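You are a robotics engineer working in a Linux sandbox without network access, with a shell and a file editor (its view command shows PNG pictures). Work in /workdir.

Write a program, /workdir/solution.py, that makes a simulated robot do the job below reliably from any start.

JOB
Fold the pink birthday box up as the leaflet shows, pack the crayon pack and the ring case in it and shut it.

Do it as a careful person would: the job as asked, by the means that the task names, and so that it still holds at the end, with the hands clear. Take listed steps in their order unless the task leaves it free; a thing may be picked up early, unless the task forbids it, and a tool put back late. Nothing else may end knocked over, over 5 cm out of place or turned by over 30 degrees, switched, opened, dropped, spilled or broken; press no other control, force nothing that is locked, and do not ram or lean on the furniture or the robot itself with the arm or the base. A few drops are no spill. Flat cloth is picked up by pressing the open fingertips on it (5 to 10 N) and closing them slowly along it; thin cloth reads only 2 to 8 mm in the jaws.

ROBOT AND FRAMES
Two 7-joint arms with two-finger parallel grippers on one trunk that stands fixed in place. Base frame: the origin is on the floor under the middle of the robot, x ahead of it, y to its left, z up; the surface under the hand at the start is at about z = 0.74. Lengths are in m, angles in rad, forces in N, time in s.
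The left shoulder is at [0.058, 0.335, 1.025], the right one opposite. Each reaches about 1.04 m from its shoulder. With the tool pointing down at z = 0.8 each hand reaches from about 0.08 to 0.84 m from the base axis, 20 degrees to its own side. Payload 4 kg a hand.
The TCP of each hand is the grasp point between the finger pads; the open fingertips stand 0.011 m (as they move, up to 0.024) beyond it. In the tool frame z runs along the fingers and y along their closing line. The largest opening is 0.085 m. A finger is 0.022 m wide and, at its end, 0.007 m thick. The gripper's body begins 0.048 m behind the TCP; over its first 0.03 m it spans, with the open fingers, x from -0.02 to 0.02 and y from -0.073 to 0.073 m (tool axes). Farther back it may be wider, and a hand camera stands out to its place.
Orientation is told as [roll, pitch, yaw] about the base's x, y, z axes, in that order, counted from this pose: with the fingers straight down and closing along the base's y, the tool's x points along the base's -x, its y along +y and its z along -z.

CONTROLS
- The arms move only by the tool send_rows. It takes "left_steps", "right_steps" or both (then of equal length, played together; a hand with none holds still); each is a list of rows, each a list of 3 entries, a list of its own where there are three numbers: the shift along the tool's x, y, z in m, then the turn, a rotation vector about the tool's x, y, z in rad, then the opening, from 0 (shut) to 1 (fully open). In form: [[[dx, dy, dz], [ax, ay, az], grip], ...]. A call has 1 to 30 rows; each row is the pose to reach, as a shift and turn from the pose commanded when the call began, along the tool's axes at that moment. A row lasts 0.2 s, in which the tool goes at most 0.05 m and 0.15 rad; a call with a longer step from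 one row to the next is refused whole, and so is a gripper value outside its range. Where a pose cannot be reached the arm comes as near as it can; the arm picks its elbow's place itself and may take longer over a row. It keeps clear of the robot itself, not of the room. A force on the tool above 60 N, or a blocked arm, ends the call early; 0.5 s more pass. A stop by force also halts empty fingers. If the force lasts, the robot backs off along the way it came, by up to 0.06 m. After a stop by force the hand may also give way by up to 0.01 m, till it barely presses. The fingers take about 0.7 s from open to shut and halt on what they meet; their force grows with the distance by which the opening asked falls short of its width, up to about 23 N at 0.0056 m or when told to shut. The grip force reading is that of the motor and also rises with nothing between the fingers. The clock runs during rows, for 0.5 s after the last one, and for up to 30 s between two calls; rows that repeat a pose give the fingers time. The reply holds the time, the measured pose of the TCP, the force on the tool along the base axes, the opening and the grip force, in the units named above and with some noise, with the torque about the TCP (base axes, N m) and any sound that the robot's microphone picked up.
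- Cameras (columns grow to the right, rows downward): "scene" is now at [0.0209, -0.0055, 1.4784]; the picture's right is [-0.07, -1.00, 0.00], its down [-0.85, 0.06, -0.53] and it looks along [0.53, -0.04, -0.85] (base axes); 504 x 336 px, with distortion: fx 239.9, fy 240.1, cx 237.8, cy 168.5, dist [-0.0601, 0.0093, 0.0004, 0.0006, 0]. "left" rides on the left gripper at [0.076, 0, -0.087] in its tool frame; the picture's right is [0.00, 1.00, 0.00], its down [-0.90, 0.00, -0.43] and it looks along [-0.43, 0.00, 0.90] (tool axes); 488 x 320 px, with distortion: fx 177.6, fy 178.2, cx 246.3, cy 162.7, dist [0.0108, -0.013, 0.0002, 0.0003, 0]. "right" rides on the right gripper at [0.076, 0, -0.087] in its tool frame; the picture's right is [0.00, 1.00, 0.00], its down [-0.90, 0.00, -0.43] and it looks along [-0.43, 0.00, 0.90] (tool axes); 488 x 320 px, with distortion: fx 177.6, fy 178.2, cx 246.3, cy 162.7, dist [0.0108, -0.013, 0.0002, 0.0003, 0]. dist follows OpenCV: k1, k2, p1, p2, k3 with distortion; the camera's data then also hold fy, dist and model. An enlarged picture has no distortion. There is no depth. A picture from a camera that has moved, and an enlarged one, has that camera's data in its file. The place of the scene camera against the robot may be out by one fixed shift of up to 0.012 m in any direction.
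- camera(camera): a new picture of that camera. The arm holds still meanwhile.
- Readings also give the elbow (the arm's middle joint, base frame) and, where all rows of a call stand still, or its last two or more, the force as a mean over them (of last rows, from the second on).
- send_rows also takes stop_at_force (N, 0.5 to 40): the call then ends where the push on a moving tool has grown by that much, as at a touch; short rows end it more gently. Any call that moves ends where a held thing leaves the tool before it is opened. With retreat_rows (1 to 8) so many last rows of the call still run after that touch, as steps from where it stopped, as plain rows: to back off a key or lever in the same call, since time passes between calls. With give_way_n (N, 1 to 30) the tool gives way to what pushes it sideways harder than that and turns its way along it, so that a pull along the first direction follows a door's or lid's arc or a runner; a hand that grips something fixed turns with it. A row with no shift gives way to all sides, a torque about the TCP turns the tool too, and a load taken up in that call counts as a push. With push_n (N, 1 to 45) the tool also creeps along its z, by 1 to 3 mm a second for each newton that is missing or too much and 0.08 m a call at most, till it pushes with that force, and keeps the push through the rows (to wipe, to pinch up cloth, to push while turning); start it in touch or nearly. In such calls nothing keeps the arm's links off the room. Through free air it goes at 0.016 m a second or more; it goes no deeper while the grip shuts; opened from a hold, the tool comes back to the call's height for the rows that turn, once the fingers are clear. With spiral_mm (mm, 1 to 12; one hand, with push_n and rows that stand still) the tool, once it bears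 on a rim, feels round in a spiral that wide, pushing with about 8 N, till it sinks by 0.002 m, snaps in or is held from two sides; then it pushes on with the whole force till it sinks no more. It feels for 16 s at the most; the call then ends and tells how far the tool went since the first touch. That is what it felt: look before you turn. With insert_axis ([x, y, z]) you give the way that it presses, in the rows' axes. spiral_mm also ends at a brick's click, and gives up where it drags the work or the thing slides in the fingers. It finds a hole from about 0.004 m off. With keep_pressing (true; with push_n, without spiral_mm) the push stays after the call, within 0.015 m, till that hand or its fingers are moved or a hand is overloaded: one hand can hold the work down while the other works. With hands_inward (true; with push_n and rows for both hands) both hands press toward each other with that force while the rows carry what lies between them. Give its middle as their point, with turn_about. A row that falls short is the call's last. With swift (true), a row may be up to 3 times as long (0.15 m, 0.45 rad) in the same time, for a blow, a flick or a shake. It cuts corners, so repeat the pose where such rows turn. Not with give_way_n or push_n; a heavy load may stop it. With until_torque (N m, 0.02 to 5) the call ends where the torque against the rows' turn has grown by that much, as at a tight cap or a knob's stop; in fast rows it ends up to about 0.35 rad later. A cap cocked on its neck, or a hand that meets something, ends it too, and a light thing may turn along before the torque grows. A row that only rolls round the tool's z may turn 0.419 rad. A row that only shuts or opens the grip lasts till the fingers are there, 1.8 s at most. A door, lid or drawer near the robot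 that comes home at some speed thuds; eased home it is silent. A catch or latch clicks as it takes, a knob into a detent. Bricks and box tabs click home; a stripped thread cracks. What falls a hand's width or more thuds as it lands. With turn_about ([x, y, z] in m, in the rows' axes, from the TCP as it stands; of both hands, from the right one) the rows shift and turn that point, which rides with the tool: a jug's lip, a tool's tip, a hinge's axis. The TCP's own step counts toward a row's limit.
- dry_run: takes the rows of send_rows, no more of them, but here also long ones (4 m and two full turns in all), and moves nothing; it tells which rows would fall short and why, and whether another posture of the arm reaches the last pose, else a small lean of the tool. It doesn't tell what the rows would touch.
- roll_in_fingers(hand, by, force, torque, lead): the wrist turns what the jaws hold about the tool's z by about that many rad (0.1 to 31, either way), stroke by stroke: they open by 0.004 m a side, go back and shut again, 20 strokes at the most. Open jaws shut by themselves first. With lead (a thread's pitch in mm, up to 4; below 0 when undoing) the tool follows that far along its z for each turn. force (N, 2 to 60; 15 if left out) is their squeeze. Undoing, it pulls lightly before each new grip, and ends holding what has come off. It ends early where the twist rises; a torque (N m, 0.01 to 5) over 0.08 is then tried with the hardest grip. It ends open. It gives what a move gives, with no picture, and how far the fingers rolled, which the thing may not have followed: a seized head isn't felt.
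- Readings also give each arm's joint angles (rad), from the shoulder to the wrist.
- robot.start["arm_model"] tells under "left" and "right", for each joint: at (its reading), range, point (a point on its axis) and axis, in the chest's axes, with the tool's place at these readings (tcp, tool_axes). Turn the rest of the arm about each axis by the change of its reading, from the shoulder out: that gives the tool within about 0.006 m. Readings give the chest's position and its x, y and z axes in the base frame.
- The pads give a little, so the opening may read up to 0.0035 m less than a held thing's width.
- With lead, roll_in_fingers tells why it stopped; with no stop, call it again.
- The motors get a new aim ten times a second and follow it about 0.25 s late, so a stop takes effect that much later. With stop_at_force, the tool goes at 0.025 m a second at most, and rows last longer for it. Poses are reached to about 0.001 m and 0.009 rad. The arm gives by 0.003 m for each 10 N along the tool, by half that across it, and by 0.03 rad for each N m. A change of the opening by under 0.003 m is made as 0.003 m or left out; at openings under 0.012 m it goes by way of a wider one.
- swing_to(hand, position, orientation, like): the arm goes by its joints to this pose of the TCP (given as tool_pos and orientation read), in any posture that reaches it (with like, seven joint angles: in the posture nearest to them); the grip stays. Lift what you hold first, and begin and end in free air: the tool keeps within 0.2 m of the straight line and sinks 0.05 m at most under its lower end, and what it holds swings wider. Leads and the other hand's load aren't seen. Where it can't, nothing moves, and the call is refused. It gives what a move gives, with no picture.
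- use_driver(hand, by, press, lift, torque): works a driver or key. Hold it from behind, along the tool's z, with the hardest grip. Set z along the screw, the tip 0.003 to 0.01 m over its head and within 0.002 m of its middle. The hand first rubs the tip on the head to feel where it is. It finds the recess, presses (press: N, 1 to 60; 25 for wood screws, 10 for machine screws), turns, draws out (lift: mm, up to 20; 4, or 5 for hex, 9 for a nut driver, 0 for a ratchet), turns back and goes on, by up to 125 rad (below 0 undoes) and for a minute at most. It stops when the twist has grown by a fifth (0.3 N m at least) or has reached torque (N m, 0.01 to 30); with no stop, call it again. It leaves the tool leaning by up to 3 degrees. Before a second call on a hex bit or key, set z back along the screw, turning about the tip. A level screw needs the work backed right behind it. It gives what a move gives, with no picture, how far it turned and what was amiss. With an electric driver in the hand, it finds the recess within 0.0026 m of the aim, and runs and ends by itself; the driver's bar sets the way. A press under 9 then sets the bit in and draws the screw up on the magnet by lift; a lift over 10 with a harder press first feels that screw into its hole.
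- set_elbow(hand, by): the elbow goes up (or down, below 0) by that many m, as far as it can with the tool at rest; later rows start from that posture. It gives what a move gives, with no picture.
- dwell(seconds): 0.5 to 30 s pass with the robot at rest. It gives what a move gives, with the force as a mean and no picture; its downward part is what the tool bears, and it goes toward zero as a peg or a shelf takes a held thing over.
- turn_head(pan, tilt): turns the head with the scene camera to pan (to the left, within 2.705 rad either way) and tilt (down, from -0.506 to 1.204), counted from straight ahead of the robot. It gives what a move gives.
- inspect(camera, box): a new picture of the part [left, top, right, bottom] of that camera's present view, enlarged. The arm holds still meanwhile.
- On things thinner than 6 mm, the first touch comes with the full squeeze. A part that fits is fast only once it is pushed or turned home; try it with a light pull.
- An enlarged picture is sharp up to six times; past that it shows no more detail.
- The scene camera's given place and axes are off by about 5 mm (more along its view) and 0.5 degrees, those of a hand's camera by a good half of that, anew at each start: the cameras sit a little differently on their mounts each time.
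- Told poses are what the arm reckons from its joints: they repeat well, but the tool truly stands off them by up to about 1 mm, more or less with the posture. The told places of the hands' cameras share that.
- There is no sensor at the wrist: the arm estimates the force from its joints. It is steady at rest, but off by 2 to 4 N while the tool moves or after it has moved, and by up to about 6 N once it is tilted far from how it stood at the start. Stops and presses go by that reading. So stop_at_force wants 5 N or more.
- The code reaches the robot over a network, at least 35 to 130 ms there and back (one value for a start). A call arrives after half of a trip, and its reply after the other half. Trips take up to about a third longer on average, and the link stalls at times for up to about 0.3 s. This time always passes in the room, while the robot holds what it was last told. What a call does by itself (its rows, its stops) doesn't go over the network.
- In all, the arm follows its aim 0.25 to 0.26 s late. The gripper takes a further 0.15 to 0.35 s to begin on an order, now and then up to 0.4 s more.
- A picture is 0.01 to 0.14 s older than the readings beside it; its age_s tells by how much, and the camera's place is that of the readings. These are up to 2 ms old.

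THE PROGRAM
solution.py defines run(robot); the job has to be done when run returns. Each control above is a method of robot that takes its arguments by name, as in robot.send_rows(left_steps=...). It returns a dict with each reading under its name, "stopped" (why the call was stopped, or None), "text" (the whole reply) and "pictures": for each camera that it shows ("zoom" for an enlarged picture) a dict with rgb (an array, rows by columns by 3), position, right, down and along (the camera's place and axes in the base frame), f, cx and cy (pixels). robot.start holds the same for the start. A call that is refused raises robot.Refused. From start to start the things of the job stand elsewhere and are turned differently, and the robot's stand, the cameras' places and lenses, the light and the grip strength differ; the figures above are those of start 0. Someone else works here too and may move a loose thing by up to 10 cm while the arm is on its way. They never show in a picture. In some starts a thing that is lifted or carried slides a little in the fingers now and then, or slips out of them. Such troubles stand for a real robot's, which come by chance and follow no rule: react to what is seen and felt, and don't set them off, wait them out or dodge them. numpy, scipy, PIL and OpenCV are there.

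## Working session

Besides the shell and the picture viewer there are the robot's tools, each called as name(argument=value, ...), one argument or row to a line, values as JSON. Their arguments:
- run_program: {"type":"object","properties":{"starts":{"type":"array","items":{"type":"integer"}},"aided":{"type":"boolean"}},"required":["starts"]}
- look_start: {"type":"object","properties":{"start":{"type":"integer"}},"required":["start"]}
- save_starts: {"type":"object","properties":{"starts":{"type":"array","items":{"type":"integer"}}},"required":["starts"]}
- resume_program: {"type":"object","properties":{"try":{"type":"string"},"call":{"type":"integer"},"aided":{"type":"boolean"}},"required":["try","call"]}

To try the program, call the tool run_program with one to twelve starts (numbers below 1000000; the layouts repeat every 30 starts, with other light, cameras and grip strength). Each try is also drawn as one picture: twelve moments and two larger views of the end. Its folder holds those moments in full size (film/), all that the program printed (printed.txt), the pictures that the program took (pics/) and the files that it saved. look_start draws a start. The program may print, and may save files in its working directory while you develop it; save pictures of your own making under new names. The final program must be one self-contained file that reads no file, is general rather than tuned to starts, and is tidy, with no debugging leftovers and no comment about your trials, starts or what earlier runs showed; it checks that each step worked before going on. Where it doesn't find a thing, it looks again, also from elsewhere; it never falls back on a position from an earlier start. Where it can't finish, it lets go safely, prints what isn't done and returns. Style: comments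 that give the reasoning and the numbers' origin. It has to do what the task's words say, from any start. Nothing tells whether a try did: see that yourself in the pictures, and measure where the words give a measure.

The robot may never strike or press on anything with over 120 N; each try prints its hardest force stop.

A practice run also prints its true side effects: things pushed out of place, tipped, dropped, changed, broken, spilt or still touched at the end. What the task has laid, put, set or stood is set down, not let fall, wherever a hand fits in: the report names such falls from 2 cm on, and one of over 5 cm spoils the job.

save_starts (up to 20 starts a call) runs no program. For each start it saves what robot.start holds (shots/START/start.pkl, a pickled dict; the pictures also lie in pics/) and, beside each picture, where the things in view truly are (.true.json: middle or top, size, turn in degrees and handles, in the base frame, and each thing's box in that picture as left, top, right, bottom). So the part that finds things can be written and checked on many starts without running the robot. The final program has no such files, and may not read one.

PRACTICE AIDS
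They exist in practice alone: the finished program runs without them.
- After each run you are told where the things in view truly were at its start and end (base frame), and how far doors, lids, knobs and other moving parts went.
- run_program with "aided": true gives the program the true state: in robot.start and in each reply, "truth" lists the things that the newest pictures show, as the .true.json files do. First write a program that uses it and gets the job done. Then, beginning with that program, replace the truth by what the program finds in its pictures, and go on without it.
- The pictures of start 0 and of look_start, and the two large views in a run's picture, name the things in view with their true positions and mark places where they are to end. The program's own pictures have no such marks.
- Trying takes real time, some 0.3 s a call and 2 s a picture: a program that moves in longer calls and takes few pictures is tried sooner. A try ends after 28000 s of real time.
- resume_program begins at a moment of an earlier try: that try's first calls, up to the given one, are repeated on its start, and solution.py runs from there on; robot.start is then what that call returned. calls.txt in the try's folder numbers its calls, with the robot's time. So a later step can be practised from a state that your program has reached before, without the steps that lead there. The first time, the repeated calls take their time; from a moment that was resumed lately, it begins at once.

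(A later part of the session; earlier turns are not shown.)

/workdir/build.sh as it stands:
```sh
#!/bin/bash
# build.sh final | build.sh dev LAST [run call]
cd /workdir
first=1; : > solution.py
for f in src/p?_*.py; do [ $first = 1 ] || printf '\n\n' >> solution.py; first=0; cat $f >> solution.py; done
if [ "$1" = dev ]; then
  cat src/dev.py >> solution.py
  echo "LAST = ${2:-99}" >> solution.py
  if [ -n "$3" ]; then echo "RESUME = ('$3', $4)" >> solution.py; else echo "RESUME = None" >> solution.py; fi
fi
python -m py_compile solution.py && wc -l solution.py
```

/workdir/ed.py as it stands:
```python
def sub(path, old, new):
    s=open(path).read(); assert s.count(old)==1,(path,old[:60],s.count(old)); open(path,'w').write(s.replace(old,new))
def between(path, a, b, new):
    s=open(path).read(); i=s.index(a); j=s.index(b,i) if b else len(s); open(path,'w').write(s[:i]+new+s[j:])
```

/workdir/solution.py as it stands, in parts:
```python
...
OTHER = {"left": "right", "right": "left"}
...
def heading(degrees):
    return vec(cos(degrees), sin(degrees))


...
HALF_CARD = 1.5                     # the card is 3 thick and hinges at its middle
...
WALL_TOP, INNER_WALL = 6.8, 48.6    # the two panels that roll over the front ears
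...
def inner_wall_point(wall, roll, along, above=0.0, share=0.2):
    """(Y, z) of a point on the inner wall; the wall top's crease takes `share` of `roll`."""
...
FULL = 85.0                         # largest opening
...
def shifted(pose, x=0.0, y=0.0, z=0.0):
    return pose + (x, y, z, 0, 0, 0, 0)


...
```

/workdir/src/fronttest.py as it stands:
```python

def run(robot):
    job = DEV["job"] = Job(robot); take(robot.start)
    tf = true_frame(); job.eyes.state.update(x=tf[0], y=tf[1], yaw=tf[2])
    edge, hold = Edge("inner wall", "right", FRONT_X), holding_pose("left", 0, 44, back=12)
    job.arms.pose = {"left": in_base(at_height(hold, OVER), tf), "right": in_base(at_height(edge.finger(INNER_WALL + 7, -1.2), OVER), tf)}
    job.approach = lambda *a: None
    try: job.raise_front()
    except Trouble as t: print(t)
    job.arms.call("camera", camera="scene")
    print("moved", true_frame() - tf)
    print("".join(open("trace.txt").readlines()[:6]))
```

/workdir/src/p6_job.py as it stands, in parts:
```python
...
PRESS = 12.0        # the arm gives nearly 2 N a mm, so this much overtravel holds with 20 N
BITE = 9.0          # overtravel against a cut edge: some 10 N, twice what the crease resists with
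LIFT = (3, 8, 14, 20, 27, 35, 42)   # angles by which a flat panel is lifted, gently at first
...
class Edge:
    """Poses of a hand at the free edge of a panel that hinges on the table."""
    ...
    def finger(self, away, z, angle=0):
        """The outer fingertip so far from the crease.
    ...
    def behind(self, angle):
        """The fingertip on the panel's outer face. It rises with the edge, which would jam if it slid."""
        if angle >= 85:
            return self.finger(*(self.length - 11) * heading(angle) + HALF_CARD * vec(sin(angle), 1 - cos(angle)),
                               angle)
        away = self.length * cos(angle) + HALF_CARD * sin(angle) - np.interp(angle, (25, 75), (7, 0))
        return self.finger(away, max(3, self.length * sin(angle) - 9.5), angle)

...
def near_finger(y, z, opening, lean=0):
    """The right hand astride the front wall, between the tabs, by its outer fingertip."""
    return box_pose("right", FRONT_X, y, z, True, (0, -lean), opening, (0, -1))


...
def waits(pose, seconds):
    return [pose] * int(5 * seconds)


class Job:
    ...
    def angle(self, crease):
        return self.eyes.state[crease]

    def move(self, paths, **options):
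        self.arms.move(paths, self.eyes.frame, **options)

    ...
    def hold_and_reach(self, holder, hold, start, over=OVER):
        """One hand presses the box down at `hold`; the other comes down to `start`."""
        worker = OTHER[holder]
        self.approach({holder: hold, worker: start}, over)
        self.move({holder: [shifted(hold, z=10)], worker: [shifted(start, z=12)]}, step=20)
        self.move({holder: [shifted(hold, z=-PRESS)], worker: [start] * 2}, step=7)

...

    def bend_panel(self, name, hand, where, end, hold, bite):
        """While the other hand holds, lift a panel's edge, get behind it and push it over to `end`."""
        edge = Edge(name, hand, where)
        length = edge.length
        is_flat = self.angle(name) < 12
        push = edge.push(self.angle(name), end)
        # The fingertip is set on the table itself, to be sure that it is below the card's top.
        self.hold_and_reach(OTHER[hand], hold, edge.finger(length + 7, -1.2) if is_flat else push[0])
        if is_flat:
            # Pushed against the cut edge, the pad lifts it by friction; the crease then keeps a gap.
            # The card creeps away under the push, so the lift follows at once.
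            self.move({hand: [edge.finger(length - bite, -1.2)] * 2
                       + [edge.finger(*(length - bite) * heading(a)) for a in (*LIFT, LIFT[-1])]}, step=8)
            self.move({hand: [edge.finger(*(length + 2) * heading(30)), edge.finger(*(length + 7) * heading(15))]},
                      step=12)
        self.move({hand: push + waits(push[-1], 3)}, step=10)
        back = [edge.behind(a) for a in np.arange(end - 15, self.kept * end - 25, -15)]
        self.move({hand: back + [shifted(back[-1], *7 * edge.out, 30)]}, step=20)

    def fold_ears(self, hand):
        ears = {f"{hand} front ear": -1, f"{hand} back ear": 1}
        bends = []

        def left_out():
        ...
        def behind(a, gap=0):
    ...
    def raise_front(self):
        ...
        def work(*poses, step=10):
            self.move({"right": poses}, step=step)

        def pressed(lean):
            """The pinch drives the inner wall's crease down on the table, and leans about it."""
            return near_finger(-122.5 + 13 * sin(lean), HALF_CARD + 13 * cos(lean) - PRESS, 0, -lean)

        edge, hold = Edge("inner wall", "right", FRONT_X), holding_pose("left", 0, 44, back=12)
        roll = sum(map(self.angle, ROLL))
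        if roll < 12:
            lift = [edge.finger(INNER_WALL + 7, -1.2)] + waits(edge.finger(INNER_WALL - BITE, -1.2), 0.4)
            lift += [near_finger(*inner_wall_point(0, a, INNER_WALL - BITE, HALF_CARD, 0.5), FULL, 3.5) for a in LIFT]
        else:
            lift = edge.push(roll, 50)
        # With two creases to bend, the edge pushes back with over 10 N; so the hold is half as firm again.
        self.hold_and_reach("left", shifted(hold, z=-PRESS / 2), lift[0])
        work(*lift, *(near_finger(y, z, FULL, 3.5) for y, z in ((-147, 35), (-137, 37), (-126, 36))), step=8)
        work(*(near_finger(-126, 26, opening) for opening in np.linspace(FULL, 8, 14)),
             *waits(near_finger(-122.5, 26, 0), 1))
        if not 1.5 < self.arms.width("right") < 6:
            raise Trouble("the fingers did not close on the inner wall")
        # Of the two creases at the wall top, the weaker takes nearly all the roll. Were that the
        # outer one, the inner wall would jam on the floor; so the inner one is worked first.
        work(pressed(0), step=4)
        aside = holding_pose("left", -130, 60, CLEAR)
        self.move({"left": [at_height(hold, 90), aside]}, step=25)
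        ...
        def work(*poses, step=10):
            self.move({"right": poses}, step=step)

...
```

```bash
cd /workdir && cat src/p5_plan.py
```

```text
# -------------------------------------------------------------------- planning

# The box is worked on with its lid pointing 28 degrees to the robot's right. There both
# hands reach every panel, and the right hand gets behind the raised lid.
WORK_YAW = -118.0
WORK_SPOTS = [(x, y) for x in (400, 420, 440) for y in (10, -15, 35, 60)]


def room_needed(state, goal):
    """The cells that the box sweeps on its way to `goal`, and that folding takes there."""
    start = vec(state["x"], state["y"], state["yaw"])
    way = [panel_corners(posed(state, start + (goal - start) * t)) for t in np.linspace(0, 1, 8)]
    swept = [np.vstack(pair) for one, following in zip(way, way[1:]) for pair in zip(one, following)]
    flat = panel_corners(posed(dict.fromkeys(CREASES, 0.0), goal))
    # A finger that goes under a panel's edge comes down outside it.
    fingers = np.array([(-148, 0), (148, 0), (-135, 193), (135, 193), (0, 298), (0, -188)])
    return map_of(swept + flat + [goal[:2] + fingers @ planar(goal[2]).T, start[:2] + fingers[:2] @ planar(start[2]).T])


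def gap_to(cells, name, place):
    return distance_to(cells)[map_of([thing_corners(name, place)])].min(initial=np.inf)


def is_in_the_way(name, place, room):
    return gap_to(room, name, place) < 14


def overhangs(name, place, frame):
    """How far a thing reaches into the room that the lid's wings and flap need: right, back, left, front."""
    corners = in_frame(thing_corners(name, place), frame)
    return np.append(corners.max(axis=0), -corners.min(axis=0)) - (75, 66, 75, 54)


def grip_pose(name, place, yaw, lean):
    """The pads hold the lower part of the thing; a lean about their axis keeps them flat on it."""
    _, width, height, _ = SIZES[name]
    opening = width + 14 if place[3] else FULL - 3      # on the card, walls are near
    return vec(*place[:2], place[3] + height / 3, yaw % 360, *lean * heading(yaw), opening)


def grips(name, place, table):
    """Cost, hand, yaw and lean of the grips that take a thing across its width, the plainest first."""
    length, width, _, _ = SIZES[name]
    off_table = distance_to(table)
    found = []
    for hand in HANDS:
        for yaw in place[2] + np.arange(0, 360, 90 if length == width else 180):
            for lean in (0, 12, -12, 24, -24):
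                pose = grip_pose(name, place, yaw, lean)
                if within_reach(hand, pose):
                    # The camera stands out 100 from the fingers; what is not table may be in its way.
                    risk = off_table[cell_at(place[:2] - 100 * heading(yaw))]
                    cost = 3 * abs(lean) + risk + 0.1 * abs(pose[YAW] - 160) + 0.1 * SIGN[hand] * place[1]
                    found.append((cost, hand, pose[YAW], lean))
    return sorted(found)


def packing(name, place, berth, yaws, table):
    """The grip and the hand's goal for setting a thing at `berth`, the hand at one of `yaws` from it; or None."""
    options = []
    for cost, hand, yaw, lean in grips(name, place, table):
        for goal in (grip_pose(name, berth, berth[2] + each, lean) for each in yaws):
            if within_reach(hand, goal):
                # In the box the fingers have room only as they stand at the berth.
                is_awkward = np.linalg.norm(place[:2] - berth[:2]) < 30 and abs(goal[YAW] - yaw) > 45
                options.append(((is_awkward, cost, abs(goal[YAW] - 180 + 30 * SIGN[hand])), (hand, yaw, lean), goal))
    return min(options, key=lambda option: option[0])[1:] if options else None


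def parking(name, place, taken, table):
    """Cost, grip and the hand's goal for setting a thing aside: near by, well on the table, not far back."""
    options = [(np.inf, None, None)]
    choices = grips(name, place, table)
    for turn in (0, 30, -30, 60, -60, 90, -90):
        footprint = map_of([thing_corners(name, vec(*MAP_SPOTS[15, 15], place[2] + turn, 0))])[:31, :31]
        gap, inset = (cv2.erode(distance_to(cells), footprint.astype(np.uint8)) for cells in (taken, ~table))
        free = (gap > 22) & (inset > 8)
        costs = (0.3 * np.linalg.norm(MAP_SPOTS - place[:2], axis=2) + 2 * np.maximum(40 - inset, 0)
                 + np.maximum(MAP_SPOTS[..., 0] - 600, 0) + 0.3 * abs(turn))[free]
        order = np.argsort(costs)[:3000:5]
        for effort, hand, yaw, lean in choices:
            for cost, spot in zip(effort + costs[order], MAP_SPOTS[free][order]):
                if cost > options[-1][0]:
                    break
                goal, upright = (grip_pose(name, vec(*spot, 0, 0), yaw + turn, each) for each in (lean, 0))
                if within_reach(hand, goal) and within_reach(hand, upright):
                    options.append((cost, (hand, yaw, lean), goal))
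                    break
    return options[-1]


def cells_taken(room, places, but):
    return room | map_of([thing_corners(name, place) for name, place in places.items() if name != but])


def choose_workplace(state, places, table):
    """The pose for the box that has most table under it and needs fewest things moved."""
    off_table = distance_to(table) > 8
    costs = {}
    for spot in WORK_SPOTS:
        goal = vec(*spot, WORK_YAW)
        corners = dict(zip(PANELS, panel_corners(posed(state, goal))))
        # Stiff creases carry the front panels over the table's edge; the rest is pressed on.
        cost = np.linalg.norm(goal[:2] - WORK_SPOTS[0]) + sum(
            (map_of([corners[name]]) & off_table).sum() * (0.03 if "front" in name or name in ROLL else 2)
            for name in PANELS)
        room = room_needed(state, goal)
        for name, place in places.items():
            if is_in_the_way(name, place, room):
                cost += 20 + min(parking(name, place, cells_taken(room, places, name), table)[0], 1000) / 2
        costs[spot] = cost
    return vec(*min(costs, key=costs.get), WORK_YAW)
```

```bash
cd /workdir && sed -n 1,277p src/p6_job.py
```

```text
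# --------------------------------------------------------------------- the job

OVER = 70.0         # fingertips wait at this height, just over the walls, for a last look
PRESS = 12.0        # the arm gives nearly 2 N a mm, so this much overtravel holds with 20 N
BITE = 9.0          # overtravel against a cut edge: some 10 N, twice what the crease resists with
LIFT = (3, 8, 14, 20, 27, 35, 42)   # angles by which a flat panel is lifted, gently at first
FRONT_X = 6.0       # the right hand works here, in the gap between the front ears
ELASTIC = 8.0       # a crease bent by less than this springs back wholly

# The angle at which a raised panel is to stay, the least that will do, and the most that it is bent.
SIDE_BEND = (90, 80, 158)   # stops at 150, where the ears meet the floor
WING_BEND = (95, 88, 178)   # leaning in, the wings find their way between the sides
FLAP_BEND = (56, 45, 104)   # well short of square, so that its spring holds the lid shut

# How the front and the lid stand when they hold, and when they have sprung back from there.
LOCKED = {"front wall": 90, "wall top": 79, "inner wall": 101,
          "left side": 89, "right side": 89, "left front ear": 90, "right front ear": 90}
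CREASED = {"front wall": 46, "wall top": 10, "inner wall": 42}
ROLLED = {"front wall": 52, "wall top": 40, "inner wall": 70}
SHUT = {"back wall": 88, "lid": 92, "flap": 88, "right wing": 91}
SPRUNG_LID = {"back wall": 51, "lid": 46, "flap": 55}

# Where the things go, in the box frame, and the hand's yaws there. The pack lies across the
# floor's right half; the case is held front to back, so that no finger comes between them.
BERTHS = {"crayon pack": ((27, 4), (90, 270)), "ring case": ((-34, 3), (0, 180))}


def box_pose(hand, x, y, z, across=False, lean=(0, 0), opening=0.0, finger=None, low=False):
    """A pose in the box frame.

    The fingers close along X with the camera toward the lid or, if `across`, along Y with the
    camera on the hand's own side. The point given is the middle of the fingertips; with
    `finger`, the inner edge of the tip on that side; with `low`, z is that of the lowest corner.
    """
    pose = vec(x, y, z, 270 - 90 * SIGN[hand] * across, *lean, opening)
    axes = tool_axes(pose)
    if finger is not None:
        pose[:3] -= axes[:, 1] * np.sign(axes[:2, 1] @ finger) * opening / 2
    if low:     # a fingertip is 22 wide and 7 thick
        pose[2] += 10 * abs(axes[2, 0]) + (opening / 2 + 7) * abs(axes[2, 1])
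    return pose


def holding_pose(hand, x, y, z=2 * HALF_CARD, lean=20, back=0):
    """Shut fingers on the card, the wrist leaning out of the other hand's way."""
    return box_pose(hand, x, y, z, True, (SIGN[hand] * lean, back), low=True)


class Edge:
    """Poses of a hand at the free edge of a panel that hinges on the table."""

    def __init__(self, name, hand, where):
        _, self.out, outline = PANELS[name]
        self.hand = hand
        self.length = np.ptp(outline @ self.out)
        self.hinge = self.out * (outline[0] @ self.out) + np.abs(self.out[::-1]) * where

    def finger(self, away, z, angle=0):
        """The outer fingertip so far from the crease.

        A slight lean keeps the inner finger off the card; as the panel goes over, it closes up.
        """
        lean, opening = np.interp(angle, (80, 130), (3.5, 20)), np.interp(angle, (65, 100), (FULL, 30))
        return box_pose(self.hand, *self.hinge + self.out * away, z, bool(self.out[1]), self.out * lean, opening,
                        self.out)

    def behind(self, angle):
        """The fingertip on the panel's outer face. It rises with the edge, which would jam if it slid."""
        if angle >= 85:
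            return self.finger(*(self.length - 11) * heading(angle) + HALF_CARD * vec(sin(angle), 1 - cos(angle)),
                               angle)
        away = self.length * cos(angle) + HALF_CARD * sin(angle) - np.interp(angle, (25, 75), (7, 0))
        return self.finger(away, max(3, self.length * sin(angle) - 9.5), angle)

    def push(self, angle, end):
        """From beside a panel that stands at `angle`, under it and on to `end`."""
        angles = np.append(np.arange(max(18, angle - 15), end, 9), end)
        return [shifted(self.behind(angles[0]), *7 * self.out)] + [self.behind(each) for each in angles]


def near_finger(y, z, opening, lean=0):
    """The right hand astride the front wall, between the tabs, by its outer fingertip."""
    return box_pose("right", FRONT_X, y, z, True, (0, -lean), opening, (0, -1))


def far_finger(y, z, opening, lean=0):
    return box_pose("right", FRONT_X, y, z, True, (0, -lean), opening, (0, 1))


def waits(pose, seconds):
    return [pose] * int(5 * seconds)


class Job:
    def __init__(self, robot):
        self.arms = Arms(robot)
        self.eyes = Eyes(self.arms)
        self.table = self.workplace = None
        self.loose = list(SIZES)
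        self.is_rolled = False      # whether the inner wall has been bent right over
        self.is_flush = False       # whether the lid last went right down under the fingers
        # The share of a bend that a crease keeps differs from card to card. Too high a
        # first guess bends too little, which a second pass mends.
        self.kept = 0.8

    def steps(self):
        yield "finding the things", self.survey
        # The first side is raised where the blank lies, so it is the one nearer the robot.
        for hand in HANDS if self.eyes.state["yaw"] > -90 else HANDS[::-1]:
            yield f"raising the {hand} side", lambda: self.raise_panel(f"{hand} side", hand, 0, *SIDE_BEND)
        for hand in HANDS:
            yield f"folding the {hand} ears in", lambda: self.fold_ears(hand)
        yield "standing the sides upright", self.square_sides
        yield "raising and locking the front wall", self.fold_front
        for hand in HANDS:
            yield f"raising the {hand} wing", lambda: self.raise_panel(f"{hand} wing", hand, 193, *WING_BEND)
        yield "raising the lid's flap", lambda: self.raise_panel("flap", "right", 25, *FLAP_BEND)
        for name in SIZES:
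            yield f"packing the {name}", lambda: self.pack(name)
        yield "shutting the lid", self.shut_lid

    # ---- common means

    def angle(self, crease):
        return self.eyes.state[crease]

    def move(self, paths, **options):
        self.arms.move(paths, self.eyes.frame, **options)

    def approach(self, poses, over=OVER):
        """Bring the hands over these poses and check that nobody has moved the box meanwhile."""
        self.move({hand: [at_height(pose, max(over, CLEAR)), at_height(pose, over)] for hand, pose in poses.items()})
        self.eyes.confirm()

    def hold_and_reach(self, holder, hold, start, over=OVER):
        """One hand presses the box down at `hold`; the other comes down to `start`."""
        worker = OTHER[holder]
        self.approach({holder: hold, worker: start}, over)
        self.move({holder: [shifted(hold, z=10)], worker: [shifted(start, z=12)]}, step=20)
        self.move({holder: [shifted(hold, z=-PRESS)], worker: [start] * 2}, step=7)

    def repeat(self, act, is_done, tries=4):
        """Act until a look with the hands clear shows the step done."""
        reason = "it did not take"
        for _ in range(tries):
            if is_done():
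                return
            try:
                act()
            except Trouble as trouble:
                reason = str(trouble)
                print(f"Trying again: {reason}.")
            self.arms.withdraw()
        if not is_done():
            raise GiveUp(reason)

    def bend_for(self, rest, most):
        """How far to bend a crease for it to spring back to `rest`."""
        return min(rest / self.kept + ELASTIC, most)

    # ---- getting ready

    def survey(self):
        self.arms.call("turn_head", pan=0, tilt=HEAD_TILT)
        for hand in HANDS:
            self.arms.swing_to_rest(hand)
        self.eyes.calibrate()
        places = {name: self.eyes.find(name) for name in SIZES}
        things = panel_corners(self.eyes.state) + [thing_corners(*each) for each in places.items()]
        self.table = table_map(self.eyes.scene, self.eyes.state, map_of(things))
        self.workplace = choose_workplace(self.eyes.state, places, self.table)

    def is_at_workplace(self):
        return (np.abs(self.eyes.frame - self.workplace) < (20, 20, 5)).all()

    def make_room(self):
        """Have no loose thing in the way, and the box at its workplace once it has a wall to take it by."""
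        places, obstacles = {}, []

        def is_ready():
            for name in self.loose:
                place = self.eyes.spot(self.eyes.scene, name)
                places[name] = self.eyes.find(name) if place is None else place
            room = room_needed(self.eyes.state, self.workplace)
            obstacles[:] = [(name, cells_taken(room, places, name)) for name in places
                            if is_in_the_way(name, places[name], room)]
            return not obstacles and (self.is_at_workplace() or not self.handle())

        def clear():
            if not obstacles:
                return self.shift_box(self.workplace)
            name, taken = obstacles[0]
            _, grip, goal = parking(name, places[name], taken, self.table)
            if grip is None:
                raise GiveUp(f"there is no free place for the {name}")
            self.carry(name, places[name], grip, goal)

        self.repeat(clear, lambda: self.eyes.measure() or is_ready(), tries=7)

    def handle(self):
        """The hand and its pose astride a wall that stands, above the things in the box; or None."""
        if self.angle("back wall") > 15:    # here the hand's camera keeps clear of the raised lid
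            return "right", box_pose("right", 0, 3.4 - WALL_Y, 34, True, opening=36)
        hand = min(HANDS, key=lambda hand: abs(self.angle(f"{hand} side") - 90))
        s, angle = SIGN[hand], self.angle(f"{hand} side")
        if angle < 60:
            return None
        return hand, box_pose(hand, s * (SIDE_X + 33 * cos(angle)), 0, 34, lean=(s * (90 - angle), 0), opening=36)

    def shift_box(self, goal):
        """Pinch a wall and slide the box to another pose."""
        (hand, astride), start = self.handle(), self.eyes.frame
        pinch = opened(astride, 0)
        self.approach({hand: astride})
        self.move({hand: [astride] + waits(pinch, 1)}, step=12)
        if not 1.2 < self.arms.width(hand) < 12:
            raise Trouble("the fingers did not close on the box's wall")
        self.arms.move({hand: [in_base(pinch, start + (goal - start) * t) for t in np.linspace(0, 1, 8)]},
                       step=12, turn=4)
        self.eyes.state = posed(self.eyes.state, goal)
        self.move({hand: waits(astride, 1)})

    def carry(self, name, place, grip, goal):
        """Take a thing, carry it just high enough and set it down with the hand at `goal`."""
        hand, yaw, lean = grip
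        length, width, _, _ = SIZES[name]
        start = grip_pose(name, place, yaw, lean)
        self.arms.move({hand: [at_height(start, CLEAR), at_height(start, OVER)]})
        place = self.eyes.refind(name, place, hand)
        start = grip_pose(name, place, nearest(place[2], yaw, 90 if length == width else 180), lean)
        self.arms.move({hand: [at_height(start, OVER)]}, step=15)
        self.lower(hand, start)
        # Asking for 6 less than the width gives the full squeeze.
        start, goal = opened(start, width - 6), opened(goal, width - 6)
        self.arms.move({hand: waits(start, 1)})
        if not -4 < self.arms.width(hand) - width < 2:      # the pads give; a wall caught too would add 3
            raise Trouble(f"the fingers did not close on the {name}")
        height = start[2] + (RIM + 12 if max(self.angle(f"{side} side") for side in HANDS) > 20 else 20)
        try:
            self.arms.move({hand: [at_height(start, height), at_height(goal, height)]}, step=20, carrying=True)
            if not self.arms.is_holding(hand):
                raise Trouble(f"the {name} slipped out of the fingers")
            self.lower(hand, shifted(goal, z=-1))
        except Trouble:
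            if self.arms.is_holding(hand):
                self.arms.move({hand: [at_height(self.arms.pose[hand], height), at_height(start, height)]}, step=20)
                self.lower(hand, shifted(start, z=-1))
            raise
        self.arms.move({hand: waits(opened(self.arms.pose[hand], width + 7), 0.8)})

    def lower(self, hand, pose):
        """Down till a touch; a thing that has slid in the fingers touches a little early."""
        self.arms.move({hand: [pose]}, step=5, carrying=True, exact=False, stop_at_force=12)
        if self.arms.pose[hand][2] > pose[2] + 12:
            raise Trouble("something was in the hand's way")

    # ---- folding

    def raise_panel(self, name, hand, where, rest, least, most):
        """Fold a flat panel up at `where` along its crease, so that it stays at about `rest`."""
        bends = []

        def is_up():
            self.eyes.measure(*carried_by([name]))
            if bends and 0.4 < self.angle(name) / (bends[-1] - ELASTIC) < 0.9 and bends[-1] < 145:
                self.kept = self.angle(name) / (bends[-1] - ELASTIC)
            return self.angle(name) >= least or (bends and bends[-1] >= most and self.angle(name) > least - 15)

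        def act():
            self.make_room()
            end = max([self.bend_for(rest, most)] + [min(bend + 8, most) for bend in bends])
            hold = holding_pose(OTHER[hand], -35 * SIGN[hand], FLAP_Y - 75 if name == "flap" else where)
            self.bend_panel(name, hand, where, end, hold, BITE + len(bends))
            bends.append(end)

        self.repeat(act, is_up)
```

```bash
cd /workdir && cat src/dev.py; cat src/p1_geom.py
```

```text
# ================================================================= development harness
import pickle, time, traceback
np.set_printoptions(precision=1, suppress=True, linewidth=220)
DEV = dict(n=0, T={}, seen={}, k=0)
TR = open("trace.txt", "w", buffering=1)
def short(k): return "".join(w[0] for w in k.split())
def tname(n): return n.replace("pink birthday box", "").replace("lid wing", "wing").replace("lid flap", "flap").strip() or "box"
def take(rep):
    for t in rep.get("truth") or []: DEV["T"][tname(t["name"])] = dict(t, n=DEV["n"])
def true_frame():
    b = DEV["T"].get("box")
    return None if b is None else vec(b["centre"][0] * 1000, b["centre"][1] * 1000, b["yaw"])
_call = Arms.call
def call(self, control, **kw):
    DEV["n"] += 1
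    rep = _call(self, control, **kw); take(rep)
    job = DEV["job"]; fr = job.eyes.frame; B = rotation(0, 0, fr[2]); out = []
    if control == "send_rows":
        for h in HANDS:
            if f"{h}_steps" in kw or abs(self.push(h)) > 6:
                p = self.measured(h); f = B.T @ vec(*self.reading[f"{h}_contact_force"])
                out.append("%s %s F%s w%.1f" % (h[0], np.round(B.T @ (p[:3] - (*fr[:2], 0))), np.round(f), self.width(h)))
    for k, t in DEV["T"].items():
        if t["n"] != DEV["n"]: continue
        if "now" in t and k in PANELS:
            if abs(t["now"] - DEV["seen"].get(k, 0)) > 1.9: out.append("%s=%.0f" % (short(k), t["now"])); DEV["seen"][k] = t["now"]
        elif k in ("box", "crayon pack", "ring case") and "centre" in t:
            v = vec(*vec(*t["centre"]) * 1000, t["yaw"], t.get("tilt", 0)); old = DEV["seen"].get(k)
            if old is None or np.abs(v - old).max() > 1.9: out.append("%s@%s" % (short(k), np.round(v))); DEV["seen"][k] = v
    if control == "swing_to": out.append(kw["hand"] + str(DEV.get("q" + kw["hand"])) + "->" + str(np.round(rep[kw["hand"] + "_joint angles"], 2).tolist()))
    for h in HANDS: DEV["q" + h] = np.round(self.reading[h + "_joint angles"], 2).tolist()
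    extra = {k: v for k, v in rep.items() if (k == "stopped" and v) or k == "heard" or "approached" in k}
    print(DEV["n"], "%.0f" % rep.get("t", 0), "" if control == "send_rows" else control, *out, str(extra)[:200] if extra else "", file=TR)
    if extra and list(extra) != ["heard"] or "thud" in str(extra): print("  !", DEV["n"], re.sub("[{}']|stopped|the commanded pose is now the measured one|, approached as far as the arm can", "", str(extra))[:110])
    return rep
Arms.call = call
def dump(tag, *data):
    DEV["k"] += 1
    pickle.dump((data, {k: t for k, t in DEV["T"].items()}, DEV["n"]), open("%s_%03d.pkl" % (tag, DEV["n"]), "wb"))
def vdata(v): return dict(camera=v.camera, tint=v.tint, picture=dict(rgb=v.rgb, position=v.centre / 1000, right=v.axes[0], down=v.axes[1], along=v.axes[2], f=v.focal[0], fy=v.focal[1], cx=v.middle[0], cy=v.middle[1], dist=v.dist))
_fc = fit_creases
def fit_creases(view, state, creases, outcomes):
    new, share = _fc(view, state, creases, outcomes)
    dump("fit", vdata(view), state, list(creases), outcomes); tf = true_frame()
    msg = "share %.2f " % share + " ".join("%s=%.0f" % (short(k), new[k]) for k in creases)
    if tf is not None and DEV["T"]["box"]["n"] == DEV["n"]:
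        e = vec(new["x"], new["y"], new["yaw"]) - tf
        errs = {short(k): round(new[k] - DEV["T"][k]["now"]) for k in CREASES if k in DEV["T"] and DEV["T"][k]["n"] == DEV["n"] and abs(new[k] - DEV["T"][k]["now"]) > 4}
        msg += " err %s %s" % (e, errs or "")
        if np.abs(e).max() > 4.2 or any(abs(v) > 18 and k not in ("wt", "iw", "f") for k, v in errs.items()): print("  ? fit", DEV["n"], msg)
    print("    fit", msg, file=TR)
    return new, share
_ft = find_thing
def find_thing(view, name, state, base=0.0):
    r = _ft(view, name, state, base); t = DEV["T"].get(name)
    if base != 3: dump("thing" + name[0], vdata(view), state, name)
    msg = "%s %s %s" % (view.camera, name, r and (np.round(r[0]), round(r[1], 1)))
    if r and t: msg += " err %s" % vec(*r[0][:2] - vec(*t["centre"][:2]) * 1000, nearest(r[0][2] - t["yaw"], 0, 180 if name[0] == "c" else 90))
    print("    thing", msg, file=TR)
    return r
Arms.push = lambda self, hand: self.reading[hand + "_contact_force"][2]
_np = new_pink
def new_pink(*a):
    r = _np(*a)
    if r > 50: print("new pink", round(r), file=TR)
    return r
_cal = calibrate
def calibrate(views, state):
    dump("cal", [vdata(v) for v in views], state)
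    r = _cal(views, state); tf = true_frame()
    print("cal", r and tf is not None and vec(r["x"], r["y"], r["yaw"]) - tf)
    return r
def run(robot):
    job = DEV["job"] = Job(robot); take(robot.start); first = 0; saved = {}
    if RESUME:
        saved = pickle.load(open("/workdir/runs/%s/state.pkl" % RESUME[0], "rb"))
        key = max(k for k in saved if k <= RESUME[1])
        first, pose, d, e = saved[key]
        if key == RESUME[1]: job.arms.pose = pose
        else:
            for h in HANDS: job.arms.pose[h][YAW] = nearest(job.arms.pose[h][YAW], 150)
        job.__dict__.update(d); job.eyes.__dict__.update(e); DEV["n"] = RESUME[1]
        job.eyes.look()
    for i, (what, step) in enumerate(job.steps()):
        if i < first: continue
        if i >= LAST: break
        saved[DEV["n"]] = pickle.loads(pickle.dumps((i, job.arms.pose, {k: v for k, v in job.__dict__.items() if k not in ("arms", "eyes")}, dict(state=job.eyes.state, tints=job.eyes.tints))))
        pickle.dump(saved, open("state.pkl", "wb")); n = DEV["n"]
        print("==", i, what, file=TR)
        try: step()
        except Exception as e:
            print("FAILED", n, what, repr(e))
            if not isinstance(e, (GiveUp, Trouble)): print(traceback.format_exc()[-700:])
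            break
        A = {k: t["now"] for k, t in DEV["T"].items() if "now" in t and k in PANELS}; old = DEV.get("A", {})
        print(n, *("%s%.0f" % (short(k), v) for k, v in A.items() if abs(v - old.get(k, 0)) > 6 and v > 0), end="|")
        DEV["A"] = A; DEV["kept"] = job.kept
    print("k%.2f" % job.kept)
"""Fold the pink mailer box as its leaflet shows, pack two things in it and shut it.

The leaflet's order: both sides up, the four ears in, the front wall up and its
inner wall rolled in till the tabs click, the lid's wings and flap up, and the
lid shut with wings and flap inside. The things go in before the lid is shut.

Lengths are in mm and angles in degrees, except at the robot's interface.
The box frame has its origin on the table under the middle of the box's floor,
X to the box's right, Y toward its lid and z up.
"""
import re

import cv2
import numpy as np
from scipy.optimize import least_squares
from scipy.spatial.transform import Rotation

TABLE = 740.0                       # height of the table top, from the job's description
HANDS = ("left", "right")
SIGN = {"left": -1, "right": 1}     # the side of the box (X) that a hand works on
OTHER = {"left": "right", "right": "left"}


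class Trouble(Exception):
    """A step did not go as meant; the caller may look again and repeat it."""


class GiveUp(Exception):
    """A step failed for good."""


def vec(*values):
    return np.array(values, float)


def sin(degrees):
    return np.sin(np.radians(degrees))


def cos(degrees):
    return np.cos(np.radians(degrees))


def heading(degrees):
    return vec(cos(degrees), sin(degrees))


def rotation(x, y, z):
    """Matrix of a rotation vector given in degrees."""
    return Rotation.from_rotvec([x, y, z], degrees=True).as_matrix()


def planar(degrees):
    return rotation(0, 0, degrees)[:2, :2]


def in_frame(points, frame):
    """The x and y of points as seen in a frame, which is an x, y and yaw on the table."""
    return (points[..., :2] - frame[:2]) @ planar(frame[2])


def nearest(angle, to, period=360):
    """The angle that equals `angle` up to `period` and lies nearest `to`."""
    return to + (angle - to + period / 2) % period - period / 2


# ------------------------------------------------------------------ the things

# Length, width and height of the things to pack, and the radius of their corners.
SIZES = {"crayon pack": (92, 55, 17, 0), "ring case": (50, 50, 26, 4)}

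# The die-cut, measured in enlarged pictures of the flat blank.
HALF_CARD = 1.5                     # the card is 3 thick and hinges at its middle
SIDE_X, WALL_Y = 81.5, 66.5         # creases round the floor
WALL = 51.2                         # height of the walls between their creases
EAR_Y = 63.2                        # creases of the ears
WALL_TOP, INNER_WALL = 6.8, 48.6    # the two panels that roll over the front ears
LID, FLAP = 122.8, 42.5
WING_X = 77.0                       # creases of the wings
LID_Y = WALL_Y + WALL               # crease of the lid in the flat blank
FLAP_Y = LID_Y + LID
RIM = WALL + 2 * HALF_CARD          # height of the folded front wall


def die_cut():
    """Each panel's parent, the way it points from its crease, and its convex outline.

    An outline begins with the two ends of the crease that joins it to its parent.
    """
    def strip(y0, y1, x0, x1):
        return [(-x0, y0), (x0, y0), (x1, y1), (-x1, y1)]

    top = -WALL_Y - WALL
    inner = top - WALL_TOP
    panels = {
        "floor": (None, (0, 1), strip(-WALL_Y, WALL_Y, SIDE_X, SIDE_X)),
        "front wall": ("floor", (0, -1), strip(-WALL_Y, top, 82.5, 82.5)),
        "wall top": ("front wall", (0, -1), strip(top, inner, 82.5, 82.5)),
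        "inner wall": ("wall top", (0, -1), strip(inner, inner - INNER_WALL, 79, 76)),
        "back wall": ("floor", (0, 1), strip(WALL_Y, LID_Y, 82, 82)),
        "lid": ("back wall", (0, 1), strip(LID_Y, FLAP_Y, WING_X, WING_X)),
        "flap": ("lid", (0, 1), strip(FLAP_Y, FLAP_Y + FLAP, 71.5, 60.5)),
    }
    rim = SIDE_X + WALL
    side = [(SIDE_X, -EAR_Y), (SIDE_X, EAR_Y), (rim, EAR_Y), (rim, -EAR_Y)]
    front = [(84.5, -EAR_Y), (130.8, -EAR_Y), (130.8, -104), (121, -122), (84.5, -122)]
    back = [(84.5, EAR_Y), (130.8, EAR_Y), (130.8, 100), (121, 120.3), (84.5, 120.3)]
    wing = [(WING_X, 122), (WING_X, 234), (120, 217), (120, 169), (105, 140), (95, 130), (87, 125)]
    for hand, s in SIGN.items():
        for name, parent, out, outline in (("side", "floor", (s, 0), side),
                                           ("front ear", f"{hand} side", (0, -1), front),
                                           ("back ear", f"{hand} side", (0, 1), back),
                                           ("wing", "lid", (s, 0), wing)):
            panels[f"{hand} {name}"] = (parent, out, [(s * x, y) for x, y in outline])
    return {name: (parent, vec(*out), np.array(outline, float))
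            for name, (parent, out, outline) in panels.items()}


PANELS = die_cut()
CREASES = list(PANELS)[1:]
ROLL = ("wall top", "inner wall")


def panel_frames(state):
    """Axes and origin of each panel's copy of the flat blank's frame, in the base frame.

    `state` holds the box's x, y and yaw and, under each panel's name, its crease's angle.
    """
    frames = {}
    for name, (parent, out, outline) in PANELS.items():
        if parent is None:
            frames[name] = rotation(0, 0, state["yaw"]), vec(state["x"], state["y"], TABLE + HALF_CARD)
            continue
        axes, origin = frames[parent]
        fold = rotation(out[1] * state[name], -out[0] * state[name], 0)
        hinge = vec(*outline[0], 0)
        frames[name] = axes @ fold, origin + axes @ (hinge - fold @ hinge)
    return (np.array([axes for axes, _ in frames.values()]),
            np.array([origin for _, origin in frames.values()]))


def panel_corners(state):
    return [outline @ axes[:, :2].T + origin
            for (_, _, outline), axes, origin in zip(PANELS.values(), *panel_frames(state))]


def carried_by(names):
    """The named panels and all that hang on them."""
    found = set(names)
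    for name, (parent, _, _) in PANELS.items():
        if parent in found:
            found.add(name)
    return found


def lid_point(wall, lid, along, above=HALF_CARD):
    """(Y, z) of the point `along` the lid from its crease and `above` its middle, outward."""
    return (vec(WALL_Y, HALF_CARD) + WALL * heading(wall)
            + along * heading(wall + lid) + above * heading(wall + lid - 90))


def inner_wall_point(wall, roll, along, above=0.0, share=0.2):
    """(Y, z) of a point on the inner wall; the wall top's crease takes `share` of `roll`."""
    point = (vec(WALL_Y, HALF_CARD) + WALL * heading(wall) + WALL_TOP * heading(wall + roll * share)
             + along * heading(wall + roll) + above * heading(wall + roll - 90))
    return point * (-1, 1)
```

```bash
cd /workdir && cp src/p6_job.py /tmp/p6_before_getbehind.py && python - <<'EOF'
from ed import sub
p='src/p6_job.py'
sub(p,'''    def bend_panel(self, name, hand, where, end, hold, bite):
        """While the other hand holds, lift a panel's edge, get behind it and push it over to `end`."""
        edge = Edge(name, hand, where)
        length = edge.length
        is_flat = self.angle(name) < 12
        push = edge.push(self.angle(name), end)
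        # The fingertip is set on the table itself, to be sure that it is below the card's top.
        self.hold_and_reach(OTHER[hand], hold, edge.finger(length + 7, -1.2) if is_flat else push[0])
        if is_flat:
            # Pushed against the cut edge, the pad lifts it by friction; the crease then keeps a gap.
            # The card creeps away under the push, so the lift follows at once.
            self.move({hand: [edge.finger(length - bite, -1.2)] * 2
                       + [edge.finger(*(length - bite) * heading(a)) for a in (*LIFT, LIFT[-1])]}, step=8)
            self.move({hand: [edge.finger(*(length + 2) * heading(30)), edge.finger(*(length + 7) * heading(15))]},
                      step=12)
        self.move({hand: push + waits(push[-1], 3)}, step=10)
        back = [edge.behind(a) for a in np.arange(end - 15, self.kept * end - 25, -15)]
        self.move({hand: back + [shifted(back[-1], *7 * edge.out, 30)]}, step=20)
''','''    def bend_panel(self, name, hand, where, end, hold, bite):
        """Get behind a panel, push it over to `end`, give the crease time to set and let it spring back."""
        edge = Edge(name, hand, where)
        push = edge.push(self.angle(name), end)
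        self.get_behind(edge, self.angle(name), push[0], hold, bite)
        self.move({hand: push + waits(push[-1], 3)}, step=10)
        back = [edge.behind(a) for a in np.arange(end - 15, self.kept * end - 25, -15)]
        self.move({hand: back + [shifted(back[-1], *7 * edge.out, 30)]}, step=20)

    def get_behind(self, edge, angle, beside, hold, bite):
        """While the other hand holds, bring a fingertip `beside` a panel; a flat one is lifted first."""
        hand, length = edge.hand, edge.length
        if angle >= 12:
            return self.hold_and_reach(OTHER[hand], hold, beside)
        # The fingertip is set on the table itself, to be sure that it is below the card's top.
        self.hold_and_reach(OTHER[hand], hold, edge.finger(length + 7, -1.2))
        # Pushed against the cut edge, the pad lifts it by friction; the crease then keeps a gap.
        # The card creeps away under the push, so the lift follows at once.
        self.move({hand: [edge.finger(length - bite, -1.2)] * 2
                   + [edge.finger(*(length - bite) * heading(a)) for a in (*LIFT, LIFT[-1])]}, step=8)
        self.move({hand: [edge.finger(*(length + 2) * heading(30)), edge.finger(*(length + 7) * heading(15))]},
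                  step=12)
''')
sub(p,'''        if roll < 12:
            lift = [edge.finger(INNER_WALL + 7, -1.2)] + waits(edge.finger(INNER_WALL - BITE, -1.2), 0.4)
            lift += [near_finger(*inner_wall_point(0, a, INNER_WALL - BITE, HALF_CARD, 0.5), FULL, 3.5) for a in LIFT]
        else:
            lift = edge.push(roll, 50)
        # With two creases to bend, the edge pushes back with over 10 N; so the hold is half as firm again.
        self.hold_and_reach("left", shifted(hold, z=-PRESS / 2), lift[0])
        work(*lift, *(near_finger(y, z, FULL, 3.5) for y, z in ((-147, 35), (-137, 37), (-126, 36))), step=8)
''','''        push = edge.push(roll, 50)
        self.get_behind(edge, roll, push[0], hold, BITE)
        work(*push, *(near_finger(y, z, FULL, 3.5) for y, z in ((-147, 35), (-137, 37), (-126, 36))), step=8)
''')
EOF
sed -i 's/\[:6\]/[:9]/' src/fronttest.py
./build.sh dev 13 && cat src/fronttest.py >> solution.py; ls runs | tail -30; sed -n 338,382p src/p6_job.py
```

```text
1808 solution.py
076_start208
076_start209
076_start210
076_start211
076_start212
076_start213
076_start214
077_start209
078_start209
079_start209
080_start215
080_start216
080_start217
080_start218
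080_start219
080_start220
080_start221
080_start222
081_start215
082_start215
083_start215
084_start223
084_start224
084_start225
084_start239
084_start243
084_start245
085_start225
086_start225
087_start243
            # degrees. So at first the hand leans away by the fingers' taper, and lifts the ear a little.
            return box_pose(hand, *point, np.interp(a, (0, 48), (11, 17)),
                            lean=out * np.interp(a, (45, 90), (0 if gap else 10, 0)))

        first = max(0, angle - 15)
        return ([behind(first, 12 if first else 35)] + [behind(a) for a in np.arange(first, end, 12)]
                + waits(behind(end), 2.5) + [behind(a) for a in np.arange(end - 20, self.kept * end - 30, -15)])

    def square_sides(self):
        """Folding the ears pushes the sides out a little; both hands press them back at once."""
        def outside(hand, x):
            return box_pose(hand, SIGN[hand] * x, 0, 38, True, (SIGN[hand] * 4, 0))

        def are_upright():
            self.eyes.measure(*(f"{hand} side" for hand in HANDS))
            return min(self.angle(f"{hand} side") for hand in HANDS) > (72 if pressed else 86)

        def act():
            self.make_room()
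            self.approach({hand: outside(hand, 125) for hand in HANDS})
            self.move({hand: [outside(hand, 125)] for hand in HANDS}, step=15)
            self.move({hand: waits(outside(hand, SIDE_X + 11.5), 1.2) + [outside(hand, 110)] for hand in HANDS}, step=8)
            pressed.append(True)

        pressed = []
        self.repeat(act, are_upright)

    def fold_front(self):
        def is_locked():
            if not self.is_rolled:
                self.eyes.measure("front wall", "inner wall", outcomes=({}, CREASED))
                return False
            # Unlocked, the wall springs back. It is seen edge on, so the tabs' click counts too.
            self.eyes.measure("front wall", outcomes=(LOCKED, ROLLED))
            stands = self.angle("front wall") > (65 if self.arms.clicks > clicks else 80)
            self.eyes.state.update(LOCKED if stands else ROLLED)
            return stands

        def act():
            self.make_room()
            if self.angle("front wall") > 25:
                self.lock_front()
            else:
                self.raise_front()
```

resume_program(
  try="084_start243",
  call=161,
  aided=true,
)

```text
start 243: the program ran to its end; ended at 327 s after 7 calls; force stops 0; side effects: party box is still touched; picture: runs/088_start243/film.png
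truly, at the start (base frame, m): pink birthday box middle [0.486, -0.108, 0.741], turned -126.0 degrees; crayon pack middle [0.583, -0.314, 0.751], turned -54.0 degrees; pink birthday box inside top [0.488, -0.109, 0.743], turned -126.0 degrees; ring case middle [0.697, 0.009, 0.753], turned 78.0 degrees; drawing board case middle [0.657, 0.61, 0.75], turned -90.0 degrees; pink birthday box right lid wing middle [0.578, -0.292, 0.741], turned to -0.0 degrees (shut 90.0, open 0.0); pink birthday box right back ear middle [0.498, -0.248, 0.742], turned to 0.0 degrees (shut 90.0, open 0.0); drawing stylus middle [0.608, 0.83, 0.761], turned -90.0 degrees; screen frame middle [0.7, 0.395, 0.748], turned -10.0 degrees; pink birthday box lid flap middle [0.699, -0.261, 0.741], turned to 0.0 degrees (shut 90.0, open 0.0); pink birthday box lid middle [0.632, -0.212, 0.741], turned to 0.0 degrees (shut 90.0, open 0.0); pink birthday box right side middle [0.424, -0.195, 0.742], turned to 0.0 degrees (shut 90.0, open 0.0); eraser bar middle [0.68, 0.83, 0.768], turned 0.0 degrees; pink birthday box back wall middle [0.561, -0.162, 0.741], turned to -0.0 degrees (shut 90.0, open 0.0); parts rest middle [0.7, 0.83, 0.75], turned -90.0 degrees
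truly, at the end (base frame, m): pink birthday box middle [0.405, -0.018, 0.741], turned -118.0 degrees; crayon pack middle [0.488, -0.328, 0.748], turned -24.0 degrees; pink birthday box inside top [0.407, -0.019, 0.743], turned -118.0 degrees; pink birthday box wall top middle [0.298, 0.04, 0.742], turned to -0.1 degrees (shut 90.0, open 0.0); pink birthday box back wall middle [0.486, -0.062, 0.741], turned to 0.2 degrees (shut 90.0, open 0.0); pink birthday box left back ear middle [0.489, -0.001, 0.769], turned to 84.5 degrees (shut 90.0, open 0.0); pink birthday box inner wall middle [0.273, 0.053, 0.742], turned to 0.0 degrees (shut 90.0, open 0.0); pink birthday box front wall middle [0.324, 0.026, 0.742], turned to 0.0 degrees (shut 90.0, open 0.0); pink birthday box right back ear middle [0.435, -0.098, 0.77], turned to 86.9 degrees (shut 90.0, open 0.0); pink birthday box right front ear middle [0.322, -0.036, 0.771], turned to 87.3 degrees (shut 90.0, open 0.0); pink birthday box left front ear middle [0.372, 0.062, 0.769], turned to 83.2 degrees (shut 90.0, open 0.0); pink birthday box left side middle [0.445, 0.055, 0.767], turned to 86.1 degrees (shut 90.0, open 0.0); pink birthday box right side middle [0.365, -0.093, 0.767], turned to 82.4 degrees (shut 90.0, open 0.0); pink birthday box lid middle [0.563, -0.103, 0.742], turned to -0.1 degrees (shut 90.0, open 0.0); pink birthday box left lid wing middle [0.611, -0.02, 0.742], turned to 0.0 degrees (shut 90.0, open 0.0); pink birthday box right lid wing middle [0.52, -0.189, 0.742], turned to 0.0 degrees (shut 90.0, open 0.0)
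truly, parts that move: pink birthday box right lid wing turns from 90 (shut) to 0 (open) degrees: -0 at the start, -0 to -0 on the way, 0 at the end; pink birthday box right back ear turns from 90 (shut) to 0 (open) degrees: 0 at the start, 0 to 87 on the way, 86.9 at the end; pink birthday box lid flap turns from 90 (shut) to 0 (open) degrees: 0 at the start, 0 to 0 on the way, 0 at the end; pink birthday box lid turns from 90 (shut) to 0 (open) degrees: 0 at the start, -0.1 to 0 on the way, -0.1 at the end; pink birthday box right side turns from 90 (shut) to 0 (open) degrees: 0 at the start, 0 to 82.5 on the way, 82.4 at the end; pink birthday box back wall turns from 90 (shut) to 0 (open) degrees: -0 at the start, -0 to 0.2 on the way, 0.2 at the end; pink birthday box inner wall turns from 90 (shut) to 0 (open) degrees: -0 at the start, -0 to 13.4 on the way, 0 at the end; pink birthday box wall top turns from 90 (shut) to 0 (open) degrees: -0 at the start, -0.1 to 13.5 on the way, -0.1 at the end
the fingers did not close on the inner wall
moved [ 4. -3.  0.]
1 313  l [ 4. 45. 18.] F[ 1. -0. -2.] w0.0 r [  12. -137.   13.] F[ 0. -0.  0.] w85.2 b@[ 401.  -15.  741. -118.    0.] cp@[ 488. -328.  748.  -24.    0.] rc@[697.   9. 753.  78.   0.] lbe=85 rbe=87 rfe=87 lfe=83 ls=86 rs=82 
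2 314  l [ 3. 45.  6.] F[-0. -5. 18.] w0.0 r [  12. -138.    2.] F[ 1. -1.  1.] w85.2 
3 317  l [ 4. 49.  6.] F[ 1.  2. 16.] w0.0 r [  12. -119.   30.] F[  2. -11.   1.] w85.6 b@[ 405.  -18.  741. -118.    0.] iw=13 wt=14 fw=2 
4 318  l [ 4. 49.  6.] F[ 1.  2. 16.] w0.0 r [  11. -136.   17.] F[ 0. -1.  1.] w85.2 iw=0 wt=-0 fw=0 
5 322  l [ 4. 49.  6.] F[ 1.  2. 16.] w0.0 r [ 11. -83.  39.] F[-1. -2.  0.] w85.2 
6 327  l [ 4. 49.  6.] F[ 1.  2. 16.] w0.0 r [  11. -122.   40.] F[ 1.  1. -0.] w0.0 
7 0 camera
```

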